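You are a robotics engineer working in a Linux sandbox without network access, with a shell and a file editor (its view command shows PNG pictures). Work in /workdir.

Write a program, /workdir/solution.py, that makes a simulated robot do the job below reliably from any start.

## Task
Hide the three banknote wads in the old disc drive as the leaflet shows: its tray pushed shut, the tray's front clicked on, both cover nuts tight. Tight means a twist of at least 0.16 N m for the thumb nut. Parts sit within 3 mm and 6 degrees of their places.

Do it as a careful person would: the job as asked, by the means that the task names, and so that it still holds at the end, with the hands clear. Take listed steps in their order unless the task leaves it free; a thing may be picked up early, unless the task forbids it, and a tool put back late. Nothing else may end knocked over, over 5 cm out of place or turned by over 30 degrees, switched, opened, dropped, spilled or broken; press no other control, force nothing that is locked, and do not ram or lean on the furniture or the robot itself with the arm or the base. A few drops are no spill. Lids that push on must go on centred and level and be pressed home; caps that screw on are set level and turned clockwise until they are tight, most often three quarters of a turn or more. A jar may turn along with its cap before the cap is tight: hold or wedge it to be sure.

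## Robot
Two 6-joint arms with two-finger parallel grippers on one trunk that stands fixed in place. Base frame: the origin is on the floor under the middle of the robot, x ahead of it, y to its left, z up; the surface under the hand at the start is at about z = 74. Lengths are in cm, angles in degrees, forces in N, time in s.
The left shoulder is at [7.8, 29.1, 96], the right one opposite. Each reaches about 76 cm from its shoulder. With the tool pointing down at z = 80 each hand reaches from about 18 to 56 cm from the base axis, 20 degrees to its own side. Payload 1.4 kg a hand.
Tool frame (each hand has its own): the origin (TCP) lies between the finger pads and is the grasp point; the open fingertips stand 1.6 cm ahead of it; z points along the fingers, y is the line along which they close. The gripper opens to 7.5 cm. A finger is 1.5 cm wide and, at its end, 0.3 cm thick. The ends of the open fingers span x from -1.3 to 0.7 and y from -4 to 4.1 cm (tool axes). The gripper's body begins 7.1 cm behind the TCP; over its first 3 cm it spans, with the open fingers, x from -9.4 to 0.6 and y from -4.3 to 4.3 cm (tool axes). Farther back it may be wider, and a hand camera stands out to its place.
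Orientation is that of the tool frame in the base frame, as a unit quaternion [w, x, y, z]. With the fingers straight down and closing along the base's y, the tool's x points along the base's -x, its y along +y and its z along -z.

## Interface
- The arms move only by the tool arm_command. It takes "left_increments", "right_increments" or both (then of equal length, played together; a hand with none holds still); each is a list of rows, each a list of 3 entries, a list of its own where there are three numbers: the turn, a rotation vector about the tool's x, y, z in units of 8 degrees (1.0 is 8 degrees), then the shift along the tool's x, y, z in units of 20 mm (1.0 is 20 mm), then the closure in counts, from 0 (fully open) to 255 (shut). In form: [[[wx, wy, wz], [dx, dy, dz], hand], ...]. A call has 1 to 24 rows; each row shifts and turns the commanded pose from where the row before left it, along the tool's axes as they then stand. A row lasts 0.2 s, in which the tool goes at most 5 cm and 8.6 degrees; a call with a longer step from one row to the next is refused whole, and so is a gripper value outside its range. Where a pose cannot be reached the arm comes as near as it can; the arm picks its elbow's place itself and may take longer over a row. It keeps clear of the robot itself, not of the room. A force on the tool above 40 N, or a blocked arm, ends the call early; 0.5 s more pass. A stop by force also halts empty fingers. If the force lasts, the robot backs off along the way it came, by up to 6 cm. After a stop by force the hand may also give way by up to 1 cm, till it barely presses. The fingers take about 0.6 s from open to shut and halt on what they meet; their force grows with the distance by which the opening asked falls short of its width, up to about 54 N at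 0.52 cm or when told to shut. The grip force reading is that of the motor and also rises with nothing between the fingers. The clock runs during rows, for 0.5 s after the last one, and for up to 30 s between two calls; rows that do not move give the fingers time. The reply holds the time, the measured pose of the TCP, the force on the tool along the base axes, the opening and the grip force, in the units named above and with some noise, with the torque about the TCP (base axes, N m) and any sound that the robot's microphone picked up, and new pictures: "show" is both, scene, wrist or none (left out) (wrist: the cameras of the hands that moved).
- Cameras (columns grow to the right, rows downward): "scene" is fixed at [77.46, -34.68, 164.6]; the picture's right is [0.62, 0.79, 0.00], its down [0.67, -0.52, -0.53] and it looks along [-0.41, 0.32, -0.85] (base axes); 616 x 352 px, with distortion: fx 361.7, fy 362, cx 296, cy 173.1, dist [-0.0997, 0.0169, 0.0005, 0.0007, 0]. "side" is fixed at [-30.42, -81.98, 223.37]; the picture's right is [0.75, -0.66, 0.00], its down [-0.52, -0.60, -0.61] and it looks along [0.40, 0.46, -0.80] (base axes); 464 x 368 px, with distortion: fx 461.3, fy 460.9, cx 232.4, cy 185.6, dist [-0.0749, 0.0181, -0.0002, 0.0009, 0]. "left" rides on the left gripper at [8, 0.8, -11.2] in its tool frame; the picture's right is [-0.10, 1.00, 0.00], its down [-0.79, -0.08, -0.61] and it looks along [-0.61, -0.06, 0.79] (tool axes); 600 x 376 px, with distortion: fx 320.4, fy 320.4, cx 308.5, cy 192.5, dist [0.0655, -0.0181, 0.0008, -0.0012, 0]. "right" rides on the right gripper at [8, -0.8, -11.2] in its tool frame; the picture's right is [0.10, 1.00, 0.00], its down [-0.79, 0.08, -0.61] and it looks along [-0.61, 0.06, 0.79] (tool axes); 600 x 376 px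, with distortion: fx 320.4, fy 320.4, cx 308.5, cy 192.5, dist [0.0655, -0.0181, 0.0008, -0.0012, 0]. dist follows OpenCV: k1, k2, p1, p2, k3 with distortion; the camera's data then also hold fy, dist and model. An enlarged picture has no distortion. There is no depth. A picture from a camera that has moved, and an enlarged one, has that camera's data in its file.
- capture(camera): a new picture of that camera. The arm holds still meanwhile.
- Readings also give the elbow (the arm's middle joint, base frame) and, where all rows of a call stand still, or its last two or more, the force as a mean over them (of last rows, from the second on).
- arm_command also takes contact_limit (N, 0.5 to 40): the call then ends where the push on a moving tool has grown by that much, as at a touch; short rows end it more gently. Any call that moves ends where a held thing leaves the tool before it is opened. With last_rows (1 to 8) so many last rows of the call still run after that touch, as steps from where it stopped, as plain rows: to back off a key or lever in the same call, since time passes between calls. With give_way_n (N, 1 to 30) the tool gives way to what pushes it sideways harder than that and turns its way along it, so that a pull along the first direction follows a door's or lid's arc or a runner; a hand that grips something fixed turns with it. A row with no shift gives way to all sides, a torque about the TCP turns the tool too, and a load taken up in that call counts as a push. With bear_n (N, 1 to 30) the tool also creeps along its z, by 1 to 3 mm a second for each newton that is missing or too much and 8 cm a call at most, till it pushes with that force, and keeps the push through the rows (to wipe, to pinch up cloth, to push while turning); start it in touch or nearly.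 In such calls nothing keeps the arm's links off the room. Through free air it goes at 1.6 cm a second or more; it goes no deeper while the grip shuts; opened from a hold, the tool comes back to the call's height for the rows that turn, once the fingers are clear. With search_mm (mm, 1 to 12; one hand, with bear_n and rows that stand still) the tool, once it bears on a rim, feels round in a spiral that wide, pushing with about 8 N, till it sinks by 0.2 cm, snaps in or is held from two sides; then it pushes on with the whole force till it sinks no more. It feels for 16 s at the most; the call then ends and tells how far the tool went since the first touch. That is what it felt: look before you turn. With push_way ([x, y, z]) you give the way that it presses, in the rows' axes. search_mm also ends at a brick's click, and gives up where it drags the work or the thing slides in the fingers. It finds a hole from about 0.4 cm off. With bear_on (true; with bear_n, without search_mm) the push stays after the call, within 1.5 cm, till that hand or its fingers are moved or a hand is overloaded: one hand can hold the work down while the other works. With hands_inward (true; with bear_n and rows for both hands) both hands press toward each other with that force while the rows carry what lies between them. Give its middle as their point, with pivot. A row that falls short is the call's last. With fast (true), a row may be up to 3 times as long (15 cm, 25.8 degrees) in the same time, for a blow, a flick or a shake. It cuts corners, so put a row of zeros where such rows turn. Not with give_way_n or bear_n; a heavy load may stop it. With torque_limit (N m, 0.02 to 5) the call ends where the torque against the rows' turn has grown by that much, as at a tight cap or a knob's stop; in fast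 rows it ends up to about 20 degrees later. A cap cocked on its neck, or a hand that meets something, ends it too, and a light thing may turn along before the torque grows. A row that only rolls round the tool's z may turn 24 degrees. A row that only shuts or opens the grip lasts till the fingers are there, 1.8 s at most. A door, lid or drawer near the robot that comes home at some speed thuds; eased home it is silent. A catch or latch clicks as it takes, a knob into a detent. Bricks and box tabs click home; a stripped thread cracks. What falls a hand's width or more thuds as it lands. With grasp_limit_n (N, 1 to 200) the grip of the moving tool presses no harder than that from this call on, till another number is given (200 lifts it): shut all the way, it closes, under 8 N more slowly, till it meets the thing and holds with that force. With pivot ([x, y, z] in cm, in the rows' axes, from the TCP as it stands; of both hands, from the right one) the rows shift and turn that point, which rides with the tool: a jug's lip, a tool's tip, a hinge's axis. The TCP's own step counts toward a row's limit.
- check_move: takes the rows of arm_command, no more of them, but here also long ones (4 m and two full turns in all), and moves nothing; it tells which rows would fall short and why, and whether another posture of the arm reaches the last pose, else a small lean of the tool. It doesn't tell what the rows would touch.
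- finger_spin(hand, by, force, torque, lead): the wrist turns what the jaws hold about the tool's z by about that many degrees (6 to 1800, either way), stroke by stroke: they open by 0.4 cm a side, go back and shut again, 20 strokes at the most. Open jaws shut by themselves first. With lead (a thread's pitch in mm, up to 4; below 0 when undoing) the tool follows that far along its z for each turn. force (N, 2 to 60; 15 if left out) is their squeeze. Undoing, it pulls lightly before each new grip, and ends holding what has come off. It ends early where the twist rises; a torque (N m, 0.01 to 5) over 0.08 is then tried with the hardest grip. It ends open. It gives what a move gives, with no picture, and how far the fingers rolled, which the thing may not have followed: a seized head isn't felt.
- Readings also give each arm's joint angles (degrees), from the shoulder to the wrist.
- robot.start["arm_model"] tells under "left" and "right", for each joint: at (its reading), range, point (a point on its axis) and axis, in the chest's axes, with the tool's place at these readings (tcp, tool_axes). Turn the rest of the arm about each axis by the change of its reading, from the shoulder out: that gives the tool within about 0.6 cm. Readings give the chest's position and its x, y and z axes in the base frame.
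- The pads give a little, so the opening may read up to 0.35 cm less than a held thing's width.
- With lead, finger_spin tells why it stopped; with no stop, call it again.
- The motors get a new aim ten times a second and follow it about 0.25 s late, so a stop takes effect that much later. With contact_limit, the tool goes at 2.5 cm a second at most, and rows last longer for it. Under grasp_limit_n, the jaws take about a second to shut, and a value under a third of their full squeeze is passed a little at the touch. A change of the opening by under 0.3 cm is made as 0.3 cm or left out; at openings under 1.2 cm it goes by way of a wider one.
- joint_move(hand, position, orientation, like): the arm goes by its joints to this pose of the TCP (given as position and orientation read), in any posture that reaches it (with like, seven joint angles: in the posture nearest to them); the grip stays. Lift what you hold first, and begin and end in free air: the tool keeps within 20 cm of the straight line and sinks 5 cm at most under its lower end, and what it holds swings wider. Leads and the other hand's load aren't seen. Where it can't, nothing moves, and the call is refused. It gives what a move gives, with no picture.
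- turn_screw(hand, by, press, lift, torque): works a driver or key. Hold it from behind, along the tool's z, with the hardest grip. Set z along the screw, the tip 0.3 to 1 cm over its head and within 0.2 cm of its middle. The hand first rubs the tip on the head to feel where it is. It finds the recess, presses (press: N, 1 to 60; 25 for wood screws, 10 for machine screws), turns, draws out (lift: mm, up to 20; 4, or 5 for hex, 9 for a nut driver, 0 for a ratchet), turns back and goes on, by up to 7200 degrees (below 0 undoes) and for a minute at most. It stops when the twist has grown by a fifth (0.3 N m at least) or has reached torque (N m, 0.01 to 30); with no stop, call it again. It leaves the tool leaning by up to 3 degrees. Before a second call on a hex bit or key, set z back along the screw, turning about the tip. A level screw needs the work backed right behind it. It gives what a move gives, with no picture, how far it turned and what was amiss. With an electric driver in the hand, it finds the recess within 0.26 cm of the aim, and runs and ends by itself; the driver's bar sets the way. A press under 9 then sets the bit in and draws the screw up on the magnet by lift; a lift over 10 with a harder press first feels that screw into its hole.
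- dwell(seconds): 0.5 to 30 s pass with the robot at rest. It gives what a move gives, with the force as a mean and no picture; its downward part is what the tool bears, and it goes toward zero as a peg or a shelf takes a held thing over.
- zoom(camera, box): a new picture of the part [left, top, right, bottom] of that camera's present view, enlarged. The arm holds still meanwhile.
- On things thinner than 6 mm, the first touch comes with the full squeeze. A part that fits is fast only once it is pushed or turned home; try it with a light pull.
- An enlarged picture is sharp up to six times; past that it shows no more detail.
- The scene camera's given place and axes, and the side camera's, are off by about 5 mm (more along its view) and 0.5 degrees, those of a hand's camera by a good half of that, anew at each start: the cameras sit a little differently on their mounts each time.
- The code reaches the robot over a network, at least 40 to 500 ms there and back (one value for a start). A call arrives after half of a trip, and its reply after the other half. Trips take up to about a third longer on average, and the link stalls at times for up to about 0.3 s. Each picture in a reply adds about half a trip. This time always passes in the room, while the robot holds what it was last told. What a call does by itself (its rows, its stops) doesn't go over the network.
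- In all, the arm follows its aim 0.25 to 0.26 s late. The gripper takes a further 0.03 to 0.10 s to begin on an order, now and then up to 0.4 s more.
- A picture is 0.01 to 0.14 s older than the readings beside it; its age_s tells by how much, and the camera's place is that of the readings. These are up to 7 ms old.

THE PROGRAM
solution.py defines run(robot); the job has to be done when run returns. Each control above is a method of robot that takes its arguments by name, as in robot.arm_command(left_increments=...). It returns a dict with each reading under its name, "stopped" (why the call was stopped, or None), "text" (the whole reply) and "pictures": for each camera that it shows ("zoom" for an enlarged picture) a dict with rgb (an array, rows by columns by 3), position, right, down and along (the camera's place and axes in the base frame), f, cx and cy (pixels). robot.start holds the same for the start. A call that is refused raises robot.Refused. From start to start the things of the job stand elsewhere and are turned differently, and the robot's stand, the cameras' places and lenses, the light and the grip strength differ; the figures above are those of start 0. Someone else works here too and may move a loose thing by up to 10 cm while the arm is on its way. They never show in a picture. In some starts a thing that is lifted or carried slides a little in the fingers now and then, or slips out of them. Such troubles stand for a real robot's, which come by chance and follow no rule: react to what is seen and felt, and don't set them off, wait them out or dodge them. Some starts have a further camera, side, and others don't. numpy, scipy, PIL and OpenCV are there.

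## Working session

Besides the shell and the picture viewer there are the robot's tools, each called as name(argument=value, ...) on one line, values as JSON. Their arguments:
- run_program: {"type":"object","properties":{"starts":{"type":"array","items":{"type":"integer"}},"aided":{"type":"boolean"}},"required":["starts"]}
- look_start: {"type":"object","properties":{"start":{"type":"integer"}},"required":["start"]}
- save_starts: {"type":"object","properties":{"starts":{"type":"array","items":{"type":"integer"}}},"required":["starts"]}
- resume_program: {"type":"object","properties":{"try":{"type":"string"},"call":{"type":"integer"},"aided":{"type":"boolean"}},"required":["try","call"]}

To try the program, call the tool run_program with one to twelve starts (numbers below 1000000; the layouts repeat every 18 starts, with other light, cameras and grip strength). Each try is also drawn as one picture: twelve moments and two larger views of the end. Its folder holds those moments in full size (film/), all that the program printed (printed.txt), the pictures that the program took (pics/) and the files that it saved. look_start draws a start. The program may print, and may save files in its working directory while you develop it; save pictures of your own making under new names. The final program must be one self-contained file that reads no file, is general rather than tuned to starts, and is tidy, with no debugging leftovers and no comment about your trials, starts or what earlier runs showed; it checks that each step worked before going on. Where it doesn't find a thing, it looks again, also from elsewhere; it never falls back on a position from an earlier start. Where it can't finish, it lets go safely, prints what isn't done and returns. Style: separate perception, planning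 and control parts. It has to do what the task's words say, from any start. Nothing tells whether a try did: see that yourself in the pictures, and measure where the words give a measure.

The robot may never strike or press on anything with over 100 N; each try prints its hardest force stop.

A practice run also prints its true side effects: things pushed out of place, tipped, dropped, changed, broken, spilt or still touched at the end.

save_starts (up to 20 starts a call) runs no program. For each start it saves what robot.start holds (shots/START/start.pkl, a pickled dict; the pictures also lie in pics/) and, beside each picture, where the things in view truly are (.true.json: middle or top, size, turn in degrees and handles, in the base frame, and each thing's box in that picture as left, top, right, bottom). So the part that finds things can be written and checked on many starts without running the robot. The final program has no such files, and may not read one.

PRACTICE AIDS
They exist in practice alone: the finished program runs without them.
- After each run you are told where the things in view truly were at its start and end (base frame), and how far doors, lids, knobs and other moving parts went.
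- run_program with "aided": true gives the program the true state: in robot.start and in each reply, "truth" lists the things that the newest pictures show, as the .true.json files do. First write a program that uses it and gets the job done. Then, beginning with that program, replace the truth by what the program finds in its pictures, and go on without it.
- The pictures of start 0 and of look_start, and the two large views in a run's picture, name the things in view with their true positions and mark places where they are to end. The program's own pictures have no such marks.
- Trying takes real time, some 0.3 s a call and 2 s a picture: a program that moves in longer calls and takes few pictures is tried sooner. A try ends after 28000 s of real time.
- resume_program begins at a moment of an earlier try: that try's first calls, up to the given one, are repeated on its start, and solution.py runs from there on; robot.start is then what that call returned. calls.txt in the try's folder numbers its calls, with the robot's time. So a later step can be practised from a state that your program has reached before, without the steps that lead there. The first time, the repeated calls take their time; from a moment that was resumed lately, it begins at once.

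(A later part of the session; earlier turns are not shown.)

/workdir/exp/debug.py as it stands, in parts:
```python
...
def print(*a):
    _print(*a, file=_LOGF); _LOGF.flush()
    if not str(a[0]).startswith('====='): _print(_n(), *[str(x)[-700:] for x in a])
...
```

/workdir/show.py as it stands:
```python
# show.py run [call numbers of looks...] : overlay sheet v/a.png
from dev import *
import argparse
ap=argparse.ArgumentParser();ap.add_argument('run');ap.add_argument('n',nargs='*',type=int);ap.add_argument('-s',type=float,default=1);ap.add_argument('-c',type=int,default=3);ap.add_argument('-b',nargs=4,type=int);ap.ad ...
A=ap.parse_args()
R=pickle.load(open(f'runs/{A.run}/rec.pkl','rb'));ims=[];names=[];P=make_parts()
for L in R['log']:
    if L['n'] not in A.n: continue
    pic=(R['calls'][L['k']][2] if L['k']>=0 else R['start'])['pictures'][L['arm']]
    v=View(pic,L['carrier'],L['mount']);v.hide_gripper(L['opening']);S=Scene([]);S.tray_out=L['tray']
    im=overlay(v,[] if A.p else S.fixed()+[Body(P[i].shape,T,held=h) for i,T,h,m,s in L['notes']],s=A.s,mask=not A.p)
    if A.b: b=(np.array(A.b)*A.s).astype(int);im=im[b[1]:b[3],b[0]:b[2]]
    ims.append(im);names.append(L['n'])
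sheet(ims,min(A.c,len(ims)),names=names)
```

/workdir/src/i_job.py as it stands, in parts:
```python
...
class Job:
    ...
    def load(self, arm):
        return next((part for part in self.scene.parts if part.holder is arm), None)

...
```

```bash
cd /workdir && grep -n "=====" runs/028_start4/log.txt; awk '/===== 6/{f=1} f' runs/028_start4/log.txt | cut -c1-220 | head -120
```

```text
3:===== 0 finding the parts call 0 cpu 4
19:===== 1 first thick wad into its pocket call 4 cpu 48
46:===== 2 second thick wad into its pocket call 47 cpu 50
76:===== 3 circuit card onto its posts call 89 cpu 51
117:===== 4 tray pushed shut call 210 cpu 57
124:===== 5 slim wad into the tray call 254 cpu 58
151:===== 6 tray front clicked on call 291 cpu 60
206:===== 6 tray front clicked on call 347 cpu 70
234:===== 6 tray front clicked on call 357 cpu 77
262:===== 6 tray front clicked on call 367 cpu 85
===== 6 tray front clicked on call 291 cpu 60
 291  click_on tray front
 291    set_on_pins tray front
 291      fetch tray front
 291        is_upright tray front
 291          inspect tray front
 291            view_from .. [-27.42  -0.26  17.73]
 295              look left 0.73 [ 0.02  0.08 -0.11  0.12  0.06  0.16] card:0.45/13 wad:0.75/45[0.10 -3.17 3.08 y0.4 t3.3] front:0.61/72 cover:0.93/39 nut:0.87/26 nut:0.79/15
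 295            view_from  -> View (4) 
 295            view_from .. [ 0.06  0.36 17.73]
 298              look left 0.70 [ 0.08 -0.16  0.01  0.03 -0.39  0.08] front:0.39/90 nut:0.80/18
 298            view_from  -> View (3) 
 298        is_upright  -> True (7) 
 298        transfer tray front -> (<left p30 h90 w1.21> [0.00 -10.66 3.44 y-90.0 t0.0] True) (0) 
 298        pick tray front <left p30 h90 w1.21>
 300          look left 0.78 [-0.08 -0.05 -0.01  0.1  -0.01 -0.17] wad:0.70/50 front:0.64/39[-14.02 -0.07 0.77 y179.7 t0.0] nut:0.78/18 nut:0.73/14
 302          look left 0.76 [-0.02 -0.01  0.01 -0.01 -0.05 -0.07] wad:0.73/38 front:0.65/42[-14.02 -0.07 0.77 y179.7 t0.0] nut:0.76/19 nut:0.71/11
 304          settle [-14.02 0.48 4.22 y-90.3 t150.0] 0.15 -> None (1) [ 0.05 -0.09  0.04 -0.04 -0.05 -0.03]
 306          look left 0.64 [ 0.07  0.04 -0.07  0.01 -0.04  0.08] wad:0.51/33 front:0.49/72[-14.11 -0.09 0.80 y-179.7 t0.0] nut:0.79/16 nut:0.63/6
 306          settle [-14.11 0.46 2.45 y-89.7 t150.0] 0.09 2.00 -> None (0) [ 0.06 -0.03 -0.13 -0.1  -0.03  0.74]
 307          shut 25 -> None (1) (1.1, 27.2)
 309          look left 0.74 [-0.04 -0.04  0.02 -0.09  0.03 -0.05] wad:0.76/43 front*:0.58/55[-13.96 -0.12 3.26 y-179.8 t0.5] nut:0.39/2 nut:0.50/7
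 309        pick  -> True (11) 
 309      fetch  -> [0.00 -10.66 3.44 y-90.0 t0.0] (18) 
 309      line_up tray front [0.00 -10.66 3.44 y-90.0 t0.0] [[ 0.   -0.4   2.6 ] [ 0.   -0.25  1.15] [ 0.    0.    1.1 ]]
 312        look left 0.74 [ 0.08  0.12 -0.02  0.23 -0.06  0.02] card:0.12/1 wad:0.79/78 front*:0.77/59[0.86 -11.37 7.04 y-89.9 t2.3]
 314        settle [-1.03 -11.03 8.18 y-0.8 t151.7] 0.15 7.18 3 -> None (2) [-0.01 -0.    0.06 -0.03 -0.21  0.14]
 315        look left 0.66 [-0.07 -0.09 -0.03 -0.04  0.01 -0.05] card:0.14/1 wad:0.88/97 front*:0.72/41[-0.13 -11.06 5.96 y-90.1 t0.6]
 317        settle [-1.01 -10.89 6.71 y-0.7 t151.7] 0.15 7.18 3 -> None (2) [ 0.03 -0.01  0.09 -0.36 -0.37 -0.11]
 318        look left 0.69 [ 0.   -0.05  0.01 -0.02 -0.05 -0.04] wad:0.94/97 front*:0.73/45[-0.08 -10.93 4.44 y-89.9 t0.4]
 319        settle [-1.00 -10.65 6.66 y-0.7 t151.8] 0.15 7.18 3 -> None (1) [ 0.11  0.08  0.08 -0.38 -0.49 -0.03]
 320        look left 0.68 [-0.01 -0.03 -0.    0.03 -0.03 -0.03] wad:0.94/96 front*:0.74/45[-0.14 -10.74 4.43 y-90.0 t0.6]
 321        settle [-0.99 -10.66 6.65 y-0.7 t151.8] 0.06 7.18 -> None (1) [ 0.04  0.04 -0.06 -0.47 -0.32  0.07]
 322        look left 0.70 [-0.   -0.01  0.   -0.01  0.01  0.02] wad:0.95/96 front*:0.75/44[-0.06 -10.70 4.52 y-90.0 t0.4]
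 328      lower [-0.99 -10.66 5.80 y-0.7 t151.8] 3 -> 0.69 (6) [-0.05  0.07 -0.69 -0.13  0.    0.03]
 329      look left 0.69 [-0.    0.    0.    0.05 -0.01 -0.02] wad:0.95/92 front*:0.74/44[0.03 -10.70 4.36 y-90.0 t1.7]
 336      push [-1.03 -10.67 5.77 y-0.7 t150.2] [-0. -0. -1.] 6 0.15 -> 0.58 (7) [-0.1   0.08 -0.58 -0.24 -0.55 -0.09]
 336      release tray front
 340      look left 0.69 [-0.    0.11 -0.09  0.15  0.11  0.07] card:0.20/3 wad:0.84/87 front:0.12/41[0.17 -10.78 4.42 y-89.8 t0.4]
 340      find (View) tray front Scene [  0.17 -10.74] 12 5.50 -> True (0) ('[7.06 -2.51 3.60 y-178.6 t90.0]', array([ 0.12, -0.29], dtype=float32))
 340    set_on_pins tray front
 340      fetch tray front
 340        is_upright tray front
 340          inspect tray front
 340            view_from .. [-6.68 -2.85 20.78]
 343              look left 0.78 [ 0.04 -0.1   0.09 -0.13 -0.17 -0.08] card:0.78/25 wad:0.94/36 front:0.56/84[7.08 -2.56 3.61 y180.0 t90.0] cover:0.82/18
 343            view_from  -> View (3) 
 343            view_from .. [20.8  -2.17 20.78]
 343            view_from .. [-9.84 -2.93 17.69]
 345              look left 0.72 [ 0.03  0.1  -0.02  0.04  0.01  0.11] card:0.72/37 wad:0.95/64 front:0.37/84[7.07 -2.56 3.59 y180.0 t90.0] cover:0.89/33
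 345            view_from  -> View (2) 
 345            view_from .. [23.95 -2.09 17.69]
Starting over: the tray front is not seen where it was
 345  regroup 
 347    look left 0.75 [-0.01  0.02  0.    0.03  0.04 -0.  ] card:0.74/30 wad:0.95/46 cover:0.93/63
===== 6 tray front clicked on call 347 cpu 70
 347  click_on tray front
 347    set_on_pins tray front
 347      fetch tray front
 347        recover tray front
 347          view_from [[  2.74 -15.56   0.  ] [  2.74  10.44   0.  ] [ 11.41 -15.56   0.  ] [ 11.41  10.44   0.  ]] [-2.58 -2.56 24.14] None
 347          view_from [[  2.74 -15.56   0.  ] [  2.74  10.44   0.  ] [ 11.41 -15.56   0.  ] [ 11.41  10.44   0.  ]] [-7.83 -2.56 21.3 ] None
 349            look left 0.80 [-0.01 -0.1   0.03 -0.03 -0.06 -0.11] card:0.75/46 wad:0.96/68 cover:0.93/40
 349          view_from  -> View (2) 
 349          find (View) tray front Scene (7.08 -2.56) (14 21) 5.50 -> False (0) ('[7.08 -2.56 3.61 y180.0 t90.0]', array([ 0.12, -0.29], dtype=float32))
 349          view_from [[  1.41 -19.56   0.  ] [  1.41  14.44   0.  ] [ 12.74 -19.56   0.  ] [ 12.74  14.44   0.  ]] [-5.55 -2.56 31.57] None
 349          view_from [[  1.41 -19.56   0.  ] [  1.41  14.44   0.  ] [ 12.74 -19.56   0.  ] [ 12.74  14.44   0.  ]] [-12.42  -2.56  27.85] None
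 351            look left 0.83 [ 0.01  0.05 -0.03  0.05  0.05  0.14] card:0.60/34 wad:0.96/66 cover:0.91/38
 351          view_from  -> View (2) 
 351          find (View) tray front Scene (7.08 -2.56) (14 21) 5.50 -> True (0) ('[7.07 -2.82 3.60 y-179.6 t90.0]', array([ 0.12, -0.29], dtype=float32))
 351        is_upright tray front
 351          inspect tray front
 351            view_from .. [-6.67 -2.91 20.78]
 353              look left 0.77 [-0.02 -0.06  0.03 -0.05 -0.02 -0.07] card:0.77/25 wad:0.94/34 front:0.55/84[7.08 -2.83 3.60 y180.0 t90.0] cover:0.80/17
 353            view_from  -> View (2) 
 353            view_from .. [20.81 -2.73 20.78]
 353            view_from .. [-9.83 -2.93 17.68]
 355              look left 0.72 [ 0.05  0.06  0.01 -0.01 -0.04  0.08] card:0.75/36 wad:0.95/60 front:0.40/84[7.07 -2.83 3.59 y180.0 t90.0] cover:0.87/32
 355            view_from  -> View (2) 
 355            view_from .. [23.97 -2.71 17.68]
Starting over: the tray front is not seen where it was
 355  regroup 
 357    look left 0.75 [-0.02  0.02 -0.01  0.07  0.04 -0.05] card:0.77/28 wad:0.95/44 cover:0.92/62
===== 6 tray front clicked on call 357 cpu 77
 357  click_on tray front
 357    set_on_pins tray front
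 357      fetch tray front
 357        recover tray front
 357          view_from [[  2.74 -15.83   0.  ] [  2.74  10.17   0.  ] [ 11.41 -15.83   0.  ] [ 11.41  10.17   0.  ]] [-2.58 -2.83 24.14] None
 357          view_from [[  2.74 -15.83   0.  ] [  2.74  10.17   0.  ] [ 11.41 -15.83   0.  ] [ 11.41  10.17   0.  ]] [-7.83 -2.83 21.3 ] None
 359            look left 0.81 [ 0.02  0.02  0.01  0.07 -0.05  0.01] card:0.79/43 wad:0.96/68 cover:0.94/39
 359          view_from  -> View (2) 
 359          find (View) tray front Scene (7.08 -2.83) (14 21) 5.50 -> False (0) ('[7.08 -2.83 3.60 y180.0 t90.0]', array([ 0.12, -0.29], dtype=float32))
 359          view_from [[  1.41 -19.83   0.  ] [  1.41  14.17   0.  ] [ 12.74 -19.83   0.  ] [ 12.74  14.17   0.  ]] [-5.55 -2.83 31.57] None
 359          view_from [[  1.41 -19.83   0.  ] [  1.41  14.17   0.  ] [ 12.74 -19.83   0.  ] [ 12.74  14.17   0.  ]] [-12.42  -2.83  27.85] None
 361            look left 0.83 [-0.01  0.02 -0.02  0.    0.08  0.15] card:0.69/35 wad:0.96/69 cover:0.92/38
 361          view_from  -> View (2) 
 361          find (View) tray front Scene (7.08 -2.83) (14 21) 5.50 -> True (0) ('[7.06 -2.83 3.60 y-179.6 t90.0]', array([ 0.12, -0.29], dtype=float32))
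 361        is_upright tray front
 361          inspect tray front
 361            view_from .. [-6.68 -2.92 20.78]
 363              look left 0.78 [-0.04 -0.06  0.05  0.02 -0.03 -0.17] card:0.75/24 wad:0.93/32 front:0.60/83[7.09 -2.83 3.60 y-180.0 t90.0] cover:0.83/17
 363            view_from  -> View (2) 
 363            view_from .. [20.8  -2.74 20.78]
 363            view_from .. [-9.84 -2.94 17.68]
 365              look left 0.72 [ 0.04  0.02 -0.03 -0.02 -0.03  0.07] card:0.77/36 wad:0.96/62 front:0.38/84[7.08 -2.84 3.58 y-180.0 t90.0] cover:0.88/33
 365            view_from  -> View (2) 
 365            view_from .. [23.96 -2.72 17.68]
Starting over: the tray front is not seen where it was
 365  regroup 
 367    look left 0.75 [-0.04 -0.09 -0.01 -0.08  0.04 -0.15] card:0.74/29 wad:0.95/44 cover:0.92/60
===== 6 tray front clicked on call 367 cpu 85
 367  click_on tray front
 367    set_on_pins tray front
 367      fetch tray front
 367        recover tray front
 367          view_from [[  2.75 -15.83   0.  ] [  2.75  10.17   0.  ] [ 11.42 -15.83   0.  ] [ 11.42  10.17   0.  ]] [-2.57 -2.83 24.14] None
 367          view_from [[  2.75 -15.83   0.  ] [  2.75  10.17   0.  ] [ 11.42 -15.83   0.  ] [ 11.42  10.17   0.  ]] [-7.82 -2.83 21.3 ] None
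 369            look left 0.81 [ 0.02  0.01  0.05  0.07 -0.1  -0.04] card:0.80/44 wad:0.96/66 cover:0.94/41
 369          view_from  -> View (2) 
```

```bash
cd /workdir && OMP_NUM_THREADS=1 python3 show.py 028_start4 306 315 322 329 340 343 -c 2 -s 1.2; grep -n "lower\|push" runs/028_start11/log.txt runs/028_start10/log.txt | cut -c1-200 | head -40
```

```text
runs/028_start11/log.txt:42:  44      lower [-0.12 -4.40 1.79 y0.2 t179.8] 4.12 -> 0.02 (11) [-0.04  0.02 -0.02  0.2   0.21  0.  ]
runs/028_start11/log.txt:91: 101      lower [0.00 2.91 2.17 y-90.1 t155.0] 4.12 -> 0.02 (6) [-0.02  0.05 -0.02 -0.04  0.04  0.16]
runs/028_start11/log.txt:120: 144      lower [0.04 -0.56 3.26 y60.0 t179.8] 9.47 -> 0.07 (11) [-0.03 -0.05 -0.07  0.1  -0.4   0.08]
runs/028_start11/log.txt:124:===== 4 tray pushed shut call 148 cpu 57
runs/028_start11/log.txt:128: 188    push [0.00 -10.90 3.63 y-0.0 t180.0] (0 1 0) 12 -> -0.01 (35) [-0.03 -0.01 -0.06  0.02  0.15 -0.18]
runs/028_start11/log.txt:156: 221      lower [0.04 -3.14 4.74 y-0.1 t179.5] 4.12 -> 0.02 (5) [-0.15  0.14 -0.02  0.02  0.21  0.3 ]
runs/028_start11/log.txt:186: 255          lower [7.00 -22.95 2.02 y-89.6 t179.6] 0 0.50 -> 0.79 (6) [-0.03  0.11 -0.79  0.34  0.09 -0.03]
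runs/028_start11/log.txt:212: 299      lower [-0.07 -10.68 5.41 y0.2 t178.7] 3 -> -0.08 (9) [-0.06  0.05  0.08  0.13 -0.06  0.23]
runs/028_start11/log.txt:214: 300      push [-0.06 -10.68 5.40 y0.2 t178.7] [-0. -0. -1.] 6 0.15 -> -0.04 (0) [-0.03  0.01  0.04  0.13 -0.2   0.19]
runs/028_start11/log.txt:221: 325      push [0.00 -10.66 4.73 y-0.0 t180.0] [-0. -0. -1.] 33 0.20 -> 0.93 (15) [ 0.2   0.02 -0.93  0.39 -1.1  -0.08]
runs/028_start11/log.txt:249: 382      lower [-0.01 0.57 6.13 y-89.8 t149.7] 12.63 -> 0.06 (15) [ 0.02 -0.05 -0.06  0.04  0.08 -0.03]
runs/028_start11/log.txt:280: 431        lower [-5.12 8.75 6.89 y30.2 t179.7] 0 0.06 -> 0.16 (8) [ 0.04 -0.06 -0.16 -0.3  -0.32  0.09]
runs/028_start11/log.txt:386: 663        lower [5.07 8.44 6.79 y60.4 t165.0] 0 0.06 -> 0.32 (15) [ 0.06 -0.08 -0.32 -0.21  0.29  0.04]
runs/028_start11/log.txt:396: 686        lower [5.04 8.47 6.79 y60.4 t165.0] 0 0.06 -> 0.16 (7) [-0.04  0.01 -0.16  0.1   0.05 -0.06]
runs/028_start10/log.txt:40:  31      lower [-0.00 -4.78 2.24 y89.8 t157.1] 4.12 -> 0.01 (5) [ 0.05 -0.13 -0.01  0.14 -0.1   0.06]
runs/028_start10/log.txt:60:  60        lower [-12.99 16.90 1.58 y-90.1 t179.6] 0 0.50 -> 0.13 (7) [-0.05  0.02 -0.13 -0.08 -0.2  -0.1 ]
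runs/028_start10/log.txt:81: 104      lower [-0.42 2.61 2.08 y-0.3 t160.2] 4.12 -> 0.02 (13) [-0.04 -0.11 -0.02  0.21 -0.4   0.02]
runs/028_start10/log.txt:110: 148      lower [-0.11 -0.59 3.57 y0.1 t169.6] 9.47 -> 0.07 (10) [-0.04 -0.01 -0.07 -0.26  0.27  0.14]
runs/028_start10/log.txt:114:===== 4 tray pushed shut call 152 cpu 56
runs/028_start10/log.txt:118: 189    push [-0.19 -10.90 3.72 y-0.0 t170.0] (0 1 0) 12 -> 0.02 (32) [-0.07  0.02 -0.09  0.01 -0.02 -0.12]
runs/028_start10/log.txt:146: 229      lower [-0.32 -3.11 4.69 y-0.3 t165.7] 4.12 -> 0.00 (6) [ 0.02 -0.1  -0.    0.16 -0.25 -0.08]
runs/028_start10/log.txt:188: 279          lower [-14.99 21.08 2.19 y89.5 t178.2] 0 0.50 -> -0.03 (3) [ 0.    0.02  0.03 -0.23 -0.24  0.04]
runs/028_start10/log.txt:212: 320      lower [-0.39 -10.67 5.34 y-0.1 t159.7] 3 -> -0.01 (8) [-0.09 -0.01  0.01 -0.06  0.15 -0.05]
runs/028_start10/log.txt:214: 321      push [-0.39 -10.68 5.34 y-0.0 t159.6] [-0. -0. -1.] 6 0.15 -> 0.02 (0) [-0.12  0.02 -0.02 -0.05  0.15 -0.05]
runs/028_start10/log.txt:221: 344      push [-0.19 -10.66 4.82 y-0.0 t170.0] [-0. -0. -1.] 33 0.20 -> 0.73 (14) [ 0.05  0.01 -0.73  0.08 -0.62 -0.05]
runs/028_start10/log.txt:285: 418      lower [-0.03 1.66 6.75 y-90.1 t102.2] 12.63 -> 1.25 (5) [ 0.    0.04 -1.25  0.19  0.31  0.18]
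runs/028_start10/log.txt:292: 445      lower [-0.03 1.66 6.75 y-90.1 t102.2] 12.63 -> 1.24 (10) [ 0.02 -0.02 -1.24 -0.2  -0.05 -0.05]
runs/028_start10/log.txt:297: 457      lower [-0.03 1.66 6.75 y-90.1 t102.2] 12.63 -> 1.26 (8) [ 0.03 -0.02 -1.26 -0.37 -0.34 -0.13]
runs/028_start10/log.txt:302: 466      lower [-0.03 1.66 6.75 y-90.1 t102.2] 12.63 -> 1.58 (5) [-0.07 -0.07 -1.58 -0.21 -0.3  -0.02]
runs/028_start10/log.txt:315: 484      lower [-0.03 1.66 6.75 y-90.1 t102.2] 12.63 -> 1.56 (6) [-0.    0.05 -1.56  0.1   0.25  0.02]
runs/028_start10/log.txt:322: 501      lower [-0.03 1.66 6.75 y-90.1 t102.2] 12.63 -> 1.45 (10) [ 0.05  0.11 -1.45  0.32  0.32  0.35]
runs/028_start10/log.txt:329: 527      lower [-0.03 1.66 6.75 y-90.1 t102.2] 12.63 -> 1.21 (16) [ 0.08  0.15 -1.21  0.44  0.31  0.49]
runs/028_start10/log.txt:334: 541      lower [-0.03 1.66 6.75 y-90.1 t102.2] 12.63 -> 1.17 (8) [-0.1  -0.01 -1.17  0.12  0.37 -0.03]
```

View /workdir/v/a.png

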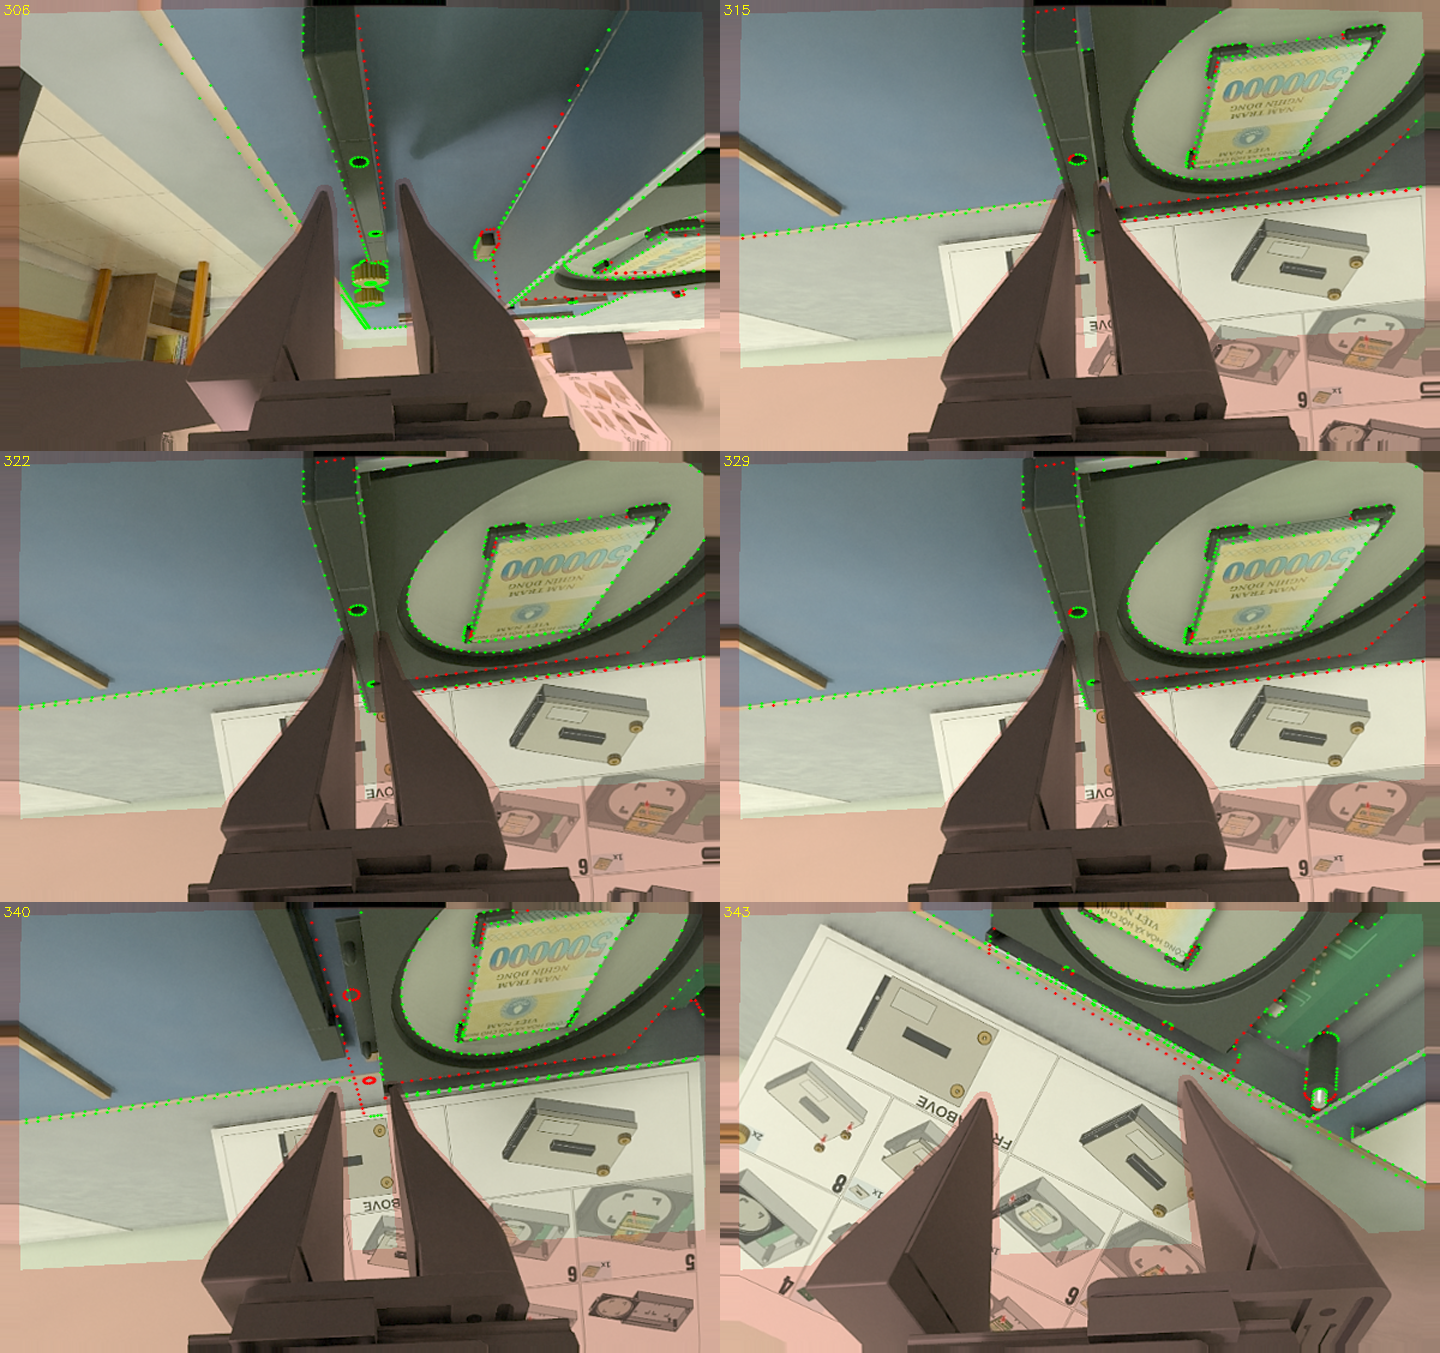

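```bash
cd /workdir && OMP_NUM_THREADS=1 python3 show.py 028_start4 306 309 312 315 322 340 -c 3 -s 3 -b 220 0 380 250 -p; cp v/a.png v/b.png;  OMP_NUM_THREADS=1 python3 show.py 028_start4 295 298 -c 2 -s 1.4 -p; grep -i "front" runs/028_start4/printed.txt | head; cat shots/4/pics/*scene.true.json | python3 -c "
import json,sys
d=json.load(sys.stdin)
for t in (d if isinstance(d,list) else d.get('things',d)):
    if 'front' in str(t): print(t)"
```

```text
345 Starting over: the tray front is not seen where it was
355 Starting over: the tray front is not seen where it was
365 Starting over: the tray front is not seen where it was
377 Stopped: the hands cannot stand the tray front up. Not done: tray front clicked on; cover on; first nut tight; second nut tight
{'name': 'tray front', 'centre': [39.1, 8.0, 75.6], 'size': [1.2, 14.4, 1.6], 'yaw': -180.0, 'tilt': 0, 'foot_top_z': [74.8, 76.4], 'box': [272, 173, 324, 203]}
```

View /workdir/v/b.png

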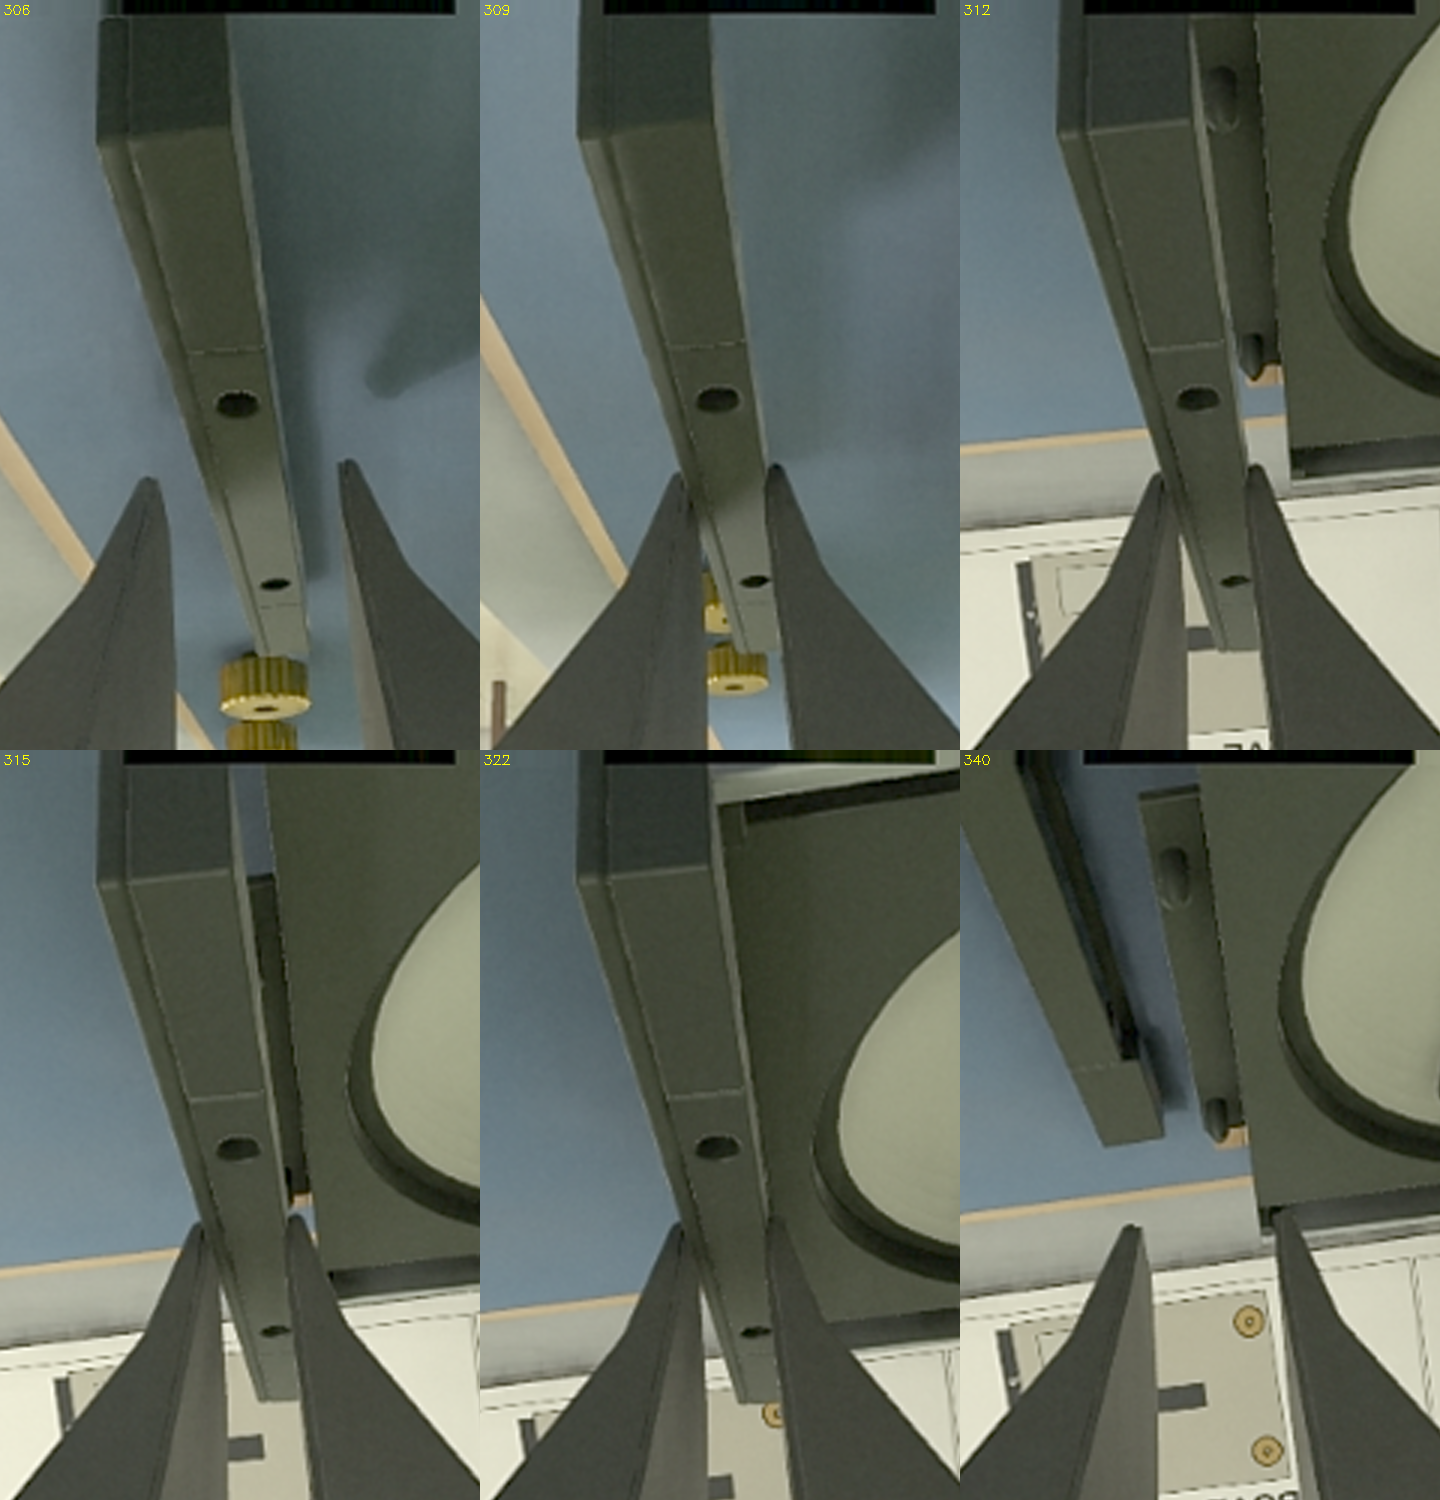

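View /workdir/v/a.png

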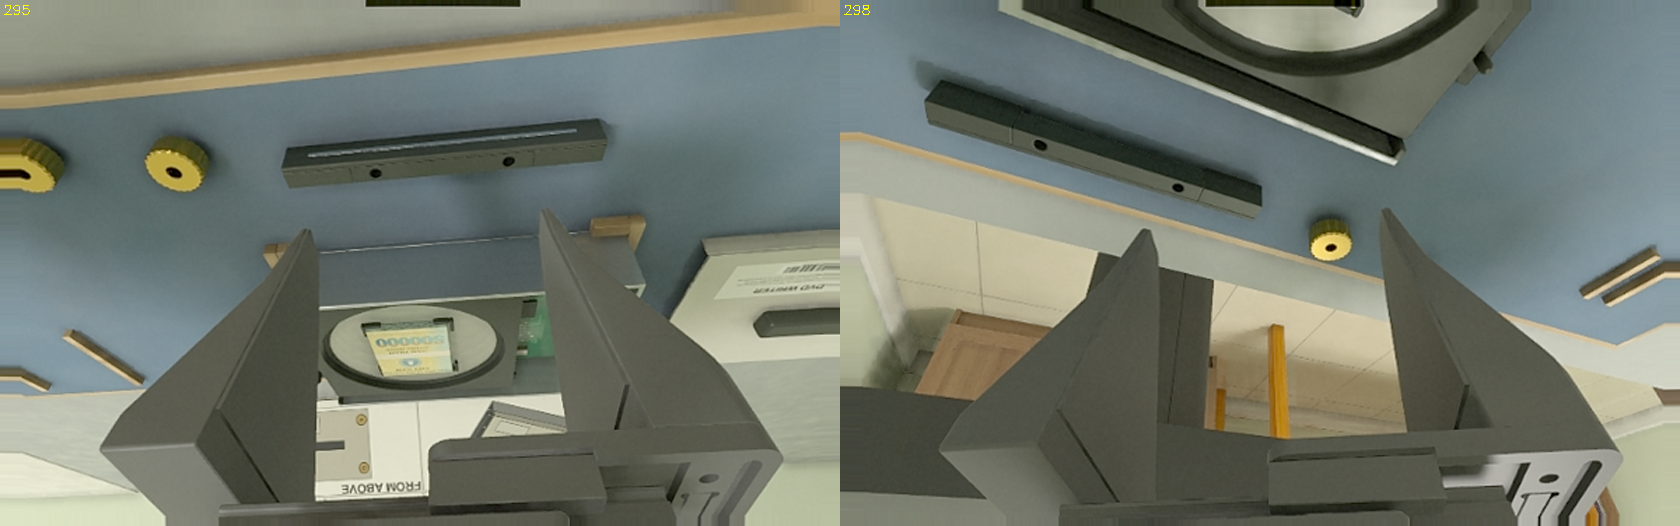

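```bash
cd /workdir && OMP_NUM_THREADS=1 python3 show.py 028_start4 309 312 315 322 329 340 -c 3 -s 3 -b 220 0 380 250; grep -n "find_tray" runs/028_start*/log.txt
```

```text
runs/028_start10/log.txt:120: 194    find_tray View Scene -> (-0.01 0.75) (0) 
runs/028_start11/log.txt:130: 193    find_tray View Scene -> (-0.00 0.77) (0) 
runs/028_start4/log.txt:123: 254    find_tray View Scene -> (-0.00 0.67) (0) 
```

View /workdir/v/a.png

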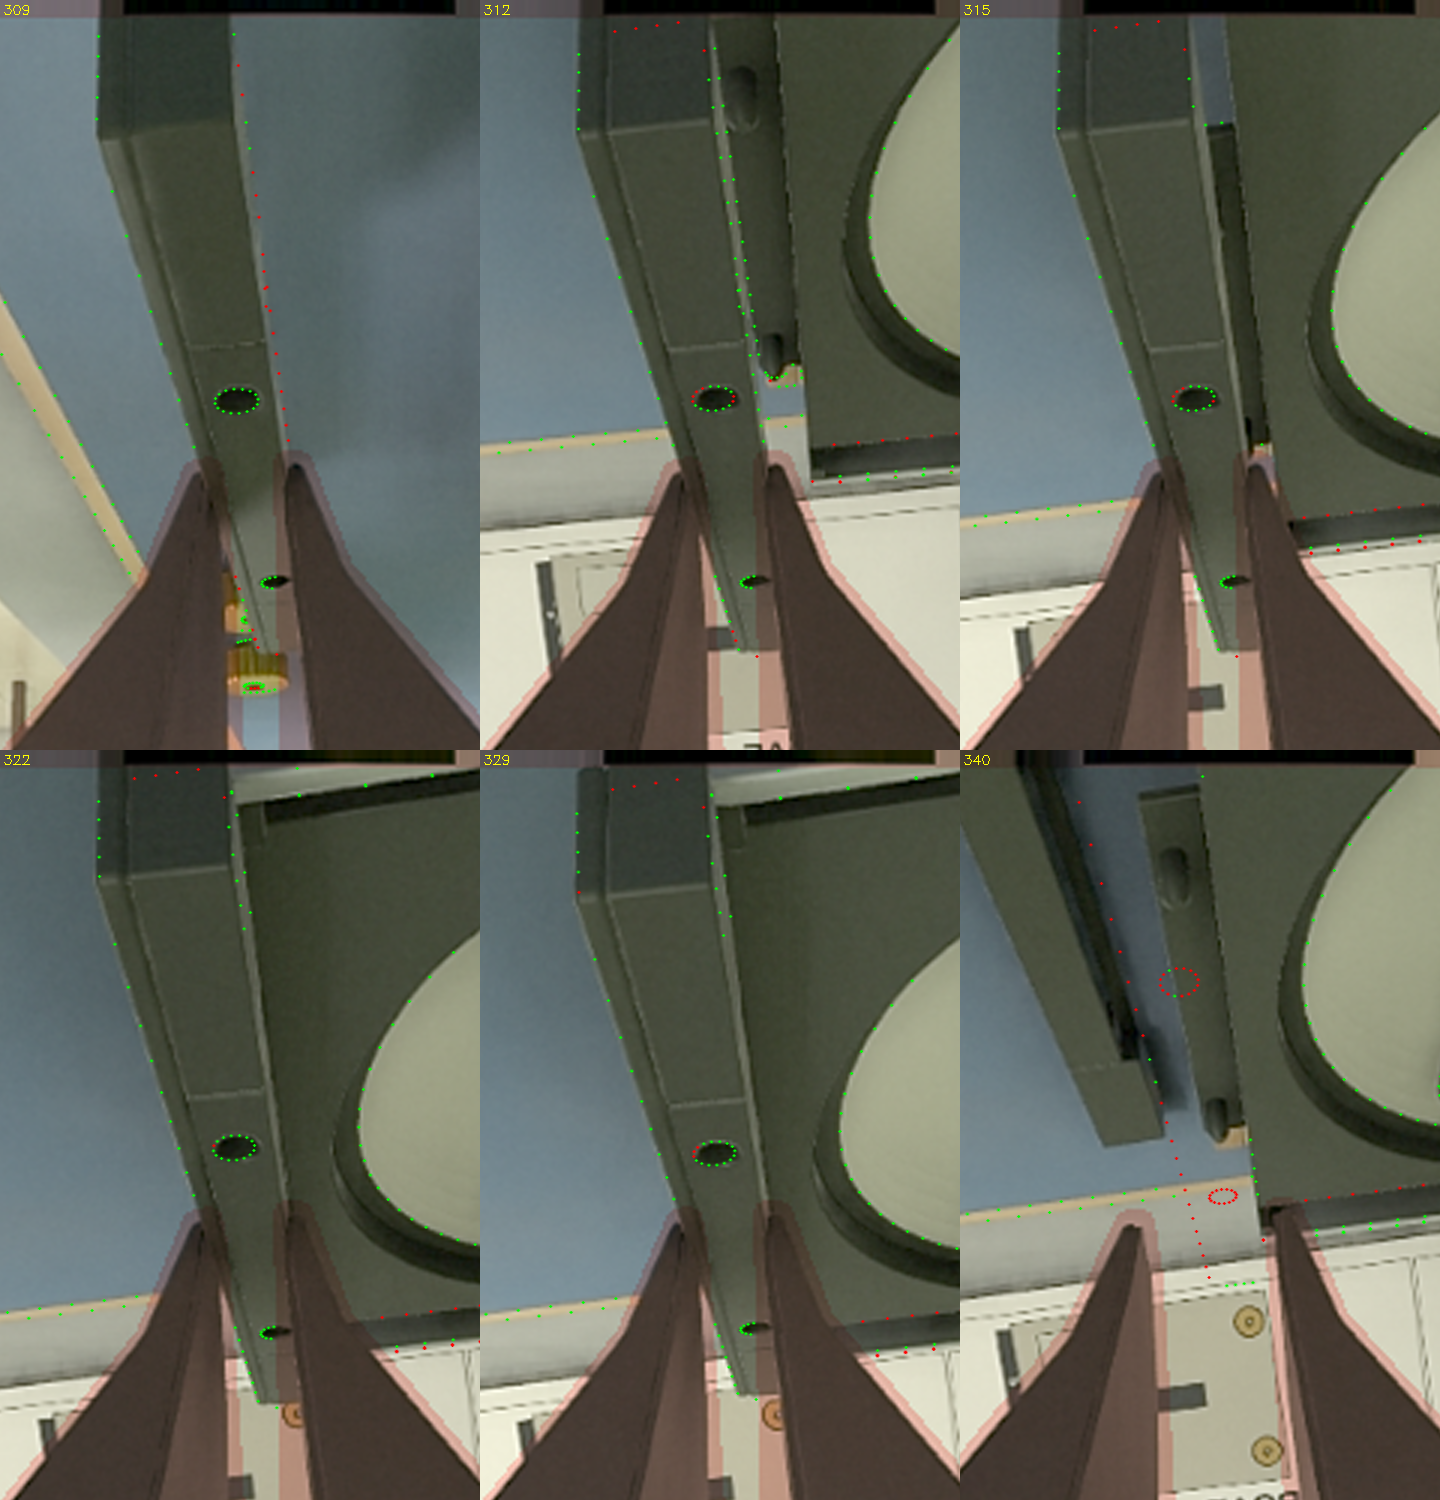

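```bash
cd /workdir && cat t_park.py; echo ------; cat t_cover.py; echo ------; cat t_plan.py; echo -----; cat dev.py; echo -----; cat ed.py; grep -n "SHORT" runs/028_start*/log.txt | cut -c1-330 | awk 'NR<4 || NR>17'
```

```text
from dev import *
st=start(11);ch=pose(st['chest position'],np.transpose(st['chest axes']))
K=Kinematics(st['arm_model']['left'],ch);print(K.limits.T)
T=K.forward(np.array([[34.4,14.7,138.6,23.9,112,74.6]]));print(room_from_trunk(T),apply(T[0],HAND_OUTLINE[-1]))
for q in ([0,-6,105,80,90,0],[0,-25,100,70,90,0],[0,-30,110,60,90,0],[0,-20,90,80,90,0],[0,-30,100,80,90,0],[0,-15,80,80,90,0]):
    T,ax,pts=K.chain(np.array(q,float));print(q,T[:3,3],T[:3,2],'elbow',pts[2],'wrist',pts[3],room_from_trunk(T[None]),apply(T,HAND_OUTLINE)[:,2].min())
------
from dev import *
class R: pass
for s in map(int,sys.argv[1:]):
    st=start(s);T=truth(s);O=np.r_[[x for x in T if x['name']=='old disc drive'][0]['centre'][:2],74.8]
    r=R();r.start=st;arms=[Arm(r,h,pose(O)) for h in ('left','right')];S=Scene(make_parts());P=Planner(arms,S);S.tray_out=0
    c=S.parts[5];c.pose=flat_pose(2,25.15,0,0)
    o=[]
    for a in arms:
      for yaw in (90,270):
        for y in (-2.8,0,2.8):
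            G=[Grasp(a,flat_pose(0,y,1.6,yaw),1.82,p) for p in np.arange(-30,51,5)]
            goal=np.array([strain(a,c.goal@g.tool)+np.isinf(strain(a,raised(c.goal@g.tool,6)))*99 for g in G]);st_=np.array([strain(a,c.pose@g.tool)+np.isinf(strain(a,raised(c.pose@g.tool,6)))*99 for g in G])
            ok=[(g.pitch,x,b) for g,x,b in zip(G,goal,st_) if x<3]
            if ok: p,x,b=min(ok,key=lambda t:abs(t[0]));o.append(f"{a.name[0]}{yaw}y{y:+.0f}:{p}({x:.1f}{'D' if b<3 else ''})")
    print(s,O[:2],' '.join(o))
------
from dev import *
class R: pass
for s in map(int,sys.argv[1:]):
    st=start(s);T=truth(s);O=np.r_[[x for x in T if x['name']=='old disc drive'][0]['centre'][:2],74.8]
    r=R();r.start=st;arms=[Arm(r,h,pose(O)) for h in ('left','right')];S=Scene(make_parts());P=Planner(arms,S)
    names=['green','green','card','slim','front','cover','nut','nut'];used=[]
    dflt={'card':(4,-33.5),'cover':(2,25.15),'nut':(-14,-19.5),'slim':(-11,-33),'green':(-12.7,30.5)}
    for p,n in zip(S.parts,names):
        c=sorted([t for t in T if n in t['name'] and t not in used],key=lambda t:t['centre'][1])
        if c: t=c[0];used.append(t);xy=np.array(t['centre'][:2])-O[:2];yaw=t['yaw']+90
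        else: xy=dflt[n];yaw=0;t={}
        p.pose=flat_pose(*xy,.68 if n in('card','slim') else 0,yaw)
        if n=='front': p.pose=flat_pose(*xy,0,yaw-90)@FACE_UP if t.get('tilt',0)>45 else flat_pose(-14.15,0,.76,180)
        if n in('card','slim'): S.stands.append(Body(p.shape,raised(p.pose,-p.shape.corners[:,2].max())))
    o=[];t=time.time()
    for p,n in zip(S.parts,names):
        if n=='slim':S.tray_out=0
        x=n
        if n=='front':
            m=p.pose[:3,3];place=flat_pose(0,0,0,yaw_of(p.pose));across=place[:3,0]*-np.sign(place[0,0])
            x+=' views '+''.join((lambda a:a.name[0] if a else '-')(P.viewpoint(p.body().corners(),m+unit(across*side+UP)*22)[0]) for side in (.7,-.7,1.1,-.3))
        if n=='front' and p.rest_at(p.pose) is not UPRIGHT:
            t1=time.time();g,g2,place=P.turn_over(p)
            if g is None:x+=' NOROLL';p.pose=flat_pose(-14.15,0,.76,180)
            else:
                x+=f"\n   over {time.time()-t1:.1f}s {g.arm.name[0]}{g.pitch:+d} y{g.frame[1,3]} {g.arm.filter.joints(p.pose@g.tool).round()} {g.arm.filter.joints(place@g.tool).round()} -> {g2.pitch:+d} {g2.arm.filter.joints(place@g2.tool).round()} @{place[:3,3]+O} z{(place@g.tool)[:3,2]} {(place@g2.tool)[:3,2]}"
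                p.grasp=g2;p.pose=inverse(g2.tool);gl=P.goal_in_hand(p);st=P.place_aside(p);p.grasp=None;p.pose=st
                x+=f" direct={gl is not None} aside({st[0,3]:.0f},{st[1,3]:.0f},{yaw_of(st):.0f})\n  "
        for k in range(3):
            g,place,final=P.transfer(p)
            if g is None: x+=' NONE';p.pose=p.goal;break
            el=[g.arm.filter.joints(Q@g.tool)[2] for Q in (p.pose,place)]
            x+=f" {g.arm.name[0]}{g.pitch:+d}h{yaw_of(place@g.tool):.0f}e{el[0]:.0f}/{el[1]:.0f}"
            p.pose=place
            if final:break
            x+=f"@({place[0,3]:.0f},{place[1,3]:.0f})"
        if n=='nut':g,h,sp=P.stroke(p);x+=f' S{g.arm.name[0]}{g.pitch:+d}h{h}/{sp}'
        o.append(x)
    v=''.join((lambda a:a.name[0] if a else '-')(P.viewpoint(grid((x-6,x+6),(y-18,y+18),[0]),(x,y,0)+unit(np.array([-.4,0,1]))*36,[a])[0]) for x in (-12,2) for a,y in zip(arms,(19,-22)))
    print(s,O[:2],round(time.time()-t),v,' | '.join(o),flush=True)
-----
import glob,pickle,time,json,sys
for _f in sorted(glob.glob('/workdir/src/*.py')): exec(compile(open(_f).read(),_f,'exec'))
from vw import sheet,bright
np.set_printoptions(suppress=True,precision=2,linewidth=220)
def start(s): return pickle.load(open(f'/workdir/shots/{s}/start.pkl','rb'))
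def read_pose(r,h):
    q=r[h+'_orientation'];return pose(r[h+'_position'],Rotation.from_quat([*q[1:],q[0]]).as_matrix())
def overlay(view,bodies,others=(),s=1,mask=True):
    im=(255*(np.clip(view.rgb,0,255)/255)**.6)
    if mask: im[view.usable==0]*=np.array([1,.8,.8])
    im=cv2.resize(im.astype(np.uint8),None,fx=s,fy=s,interpolation=cv2.INTER_CUBIC)
    scene=[b for b in (*bodies,*others) if b.shape is not None]
    for b in bodies:
        e=b.edges(view,scene)
        px,n,w=e.in_picture(view);t,_,f=e.search(view,1.5)
        for a,b_,c,ww in zip(px,t,f,w):
            ok=c>.3*ww and np.linalg.norm(a-b_)<1.2
            cv2.circle(im,tuple(np.round(((a+.5)*s-.5)*8).astype(int)),7,(0,255,0) if ok else (255,0,0),-1,cv2.LINE_AA,3)
    return im
def truth(s):
    T={}
    for f in glob.glob(f'/workdir/shots/{s}/pics/*.true.json'):
        for t in json.load(open(f))['things']: T[(t['name'],tuple(t['centre']))]=t
    return list(T.values())
-----
def edit(p,*pairs):
    s=open(p).read()
    for a,b in pairs:
        assert s.count(a)==1,(p,a,s.count(a))
        s=s.replace(a,b)
    open(p,'w').write(s)
def cut(p,a,b,new):
    s=open(p).read();assert s.count(a)==1,(p,a,s.count(a));i=s.index(a);j=s.index(b,i+1) if b else len(s)
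    open(p,'w').write(s[:i]+new+s[j:])
runs/028_start1/log.txt:35:  20        SHORT ['right hand out of reach, approached as far as the arm can: row 3 (row 3: the arm would meet the other arm; short by 0.4 cm and 0.0 degrees)']
runs/028_start1/log.txt:38:  21    SHORT ['right hand out of reach, approached as far as the arm can: row 1 (row 1: the arm would meet the other arm; short by 2.3 cm and 1.0 degrees)']
runs/028_start1/log.txt:41:  22    SHORT ['right hand out of reach, approached as far as the arm can: row 1 (row 1: the arm would meet the other arm; short by 2.4 cm and 1.0 degrees)']
runs/028_start1/log.txt:89:  37    SHORT ['right hand out of reach, approached as far as the arm can: row 1 (row 1: the arm would meet the other arm; short by 2.3 cm and 1.0 degrees)']
runs/028_start11/log.txt:54:  57        SHORT ["left hand out of reach, approached as far as the arm can: row 1 (row 1: the arm would meet the robot's body; short by 0.4 cm and 0.0 degrees)"]
runs/028_start11/log.txt:64:  63        SHORT ["left hand out of reach, approached as far as the arm can: row 3 (row 3: the arm would meet the robot's body; short by 0.3 cm and 0.0 degrees)"]
```

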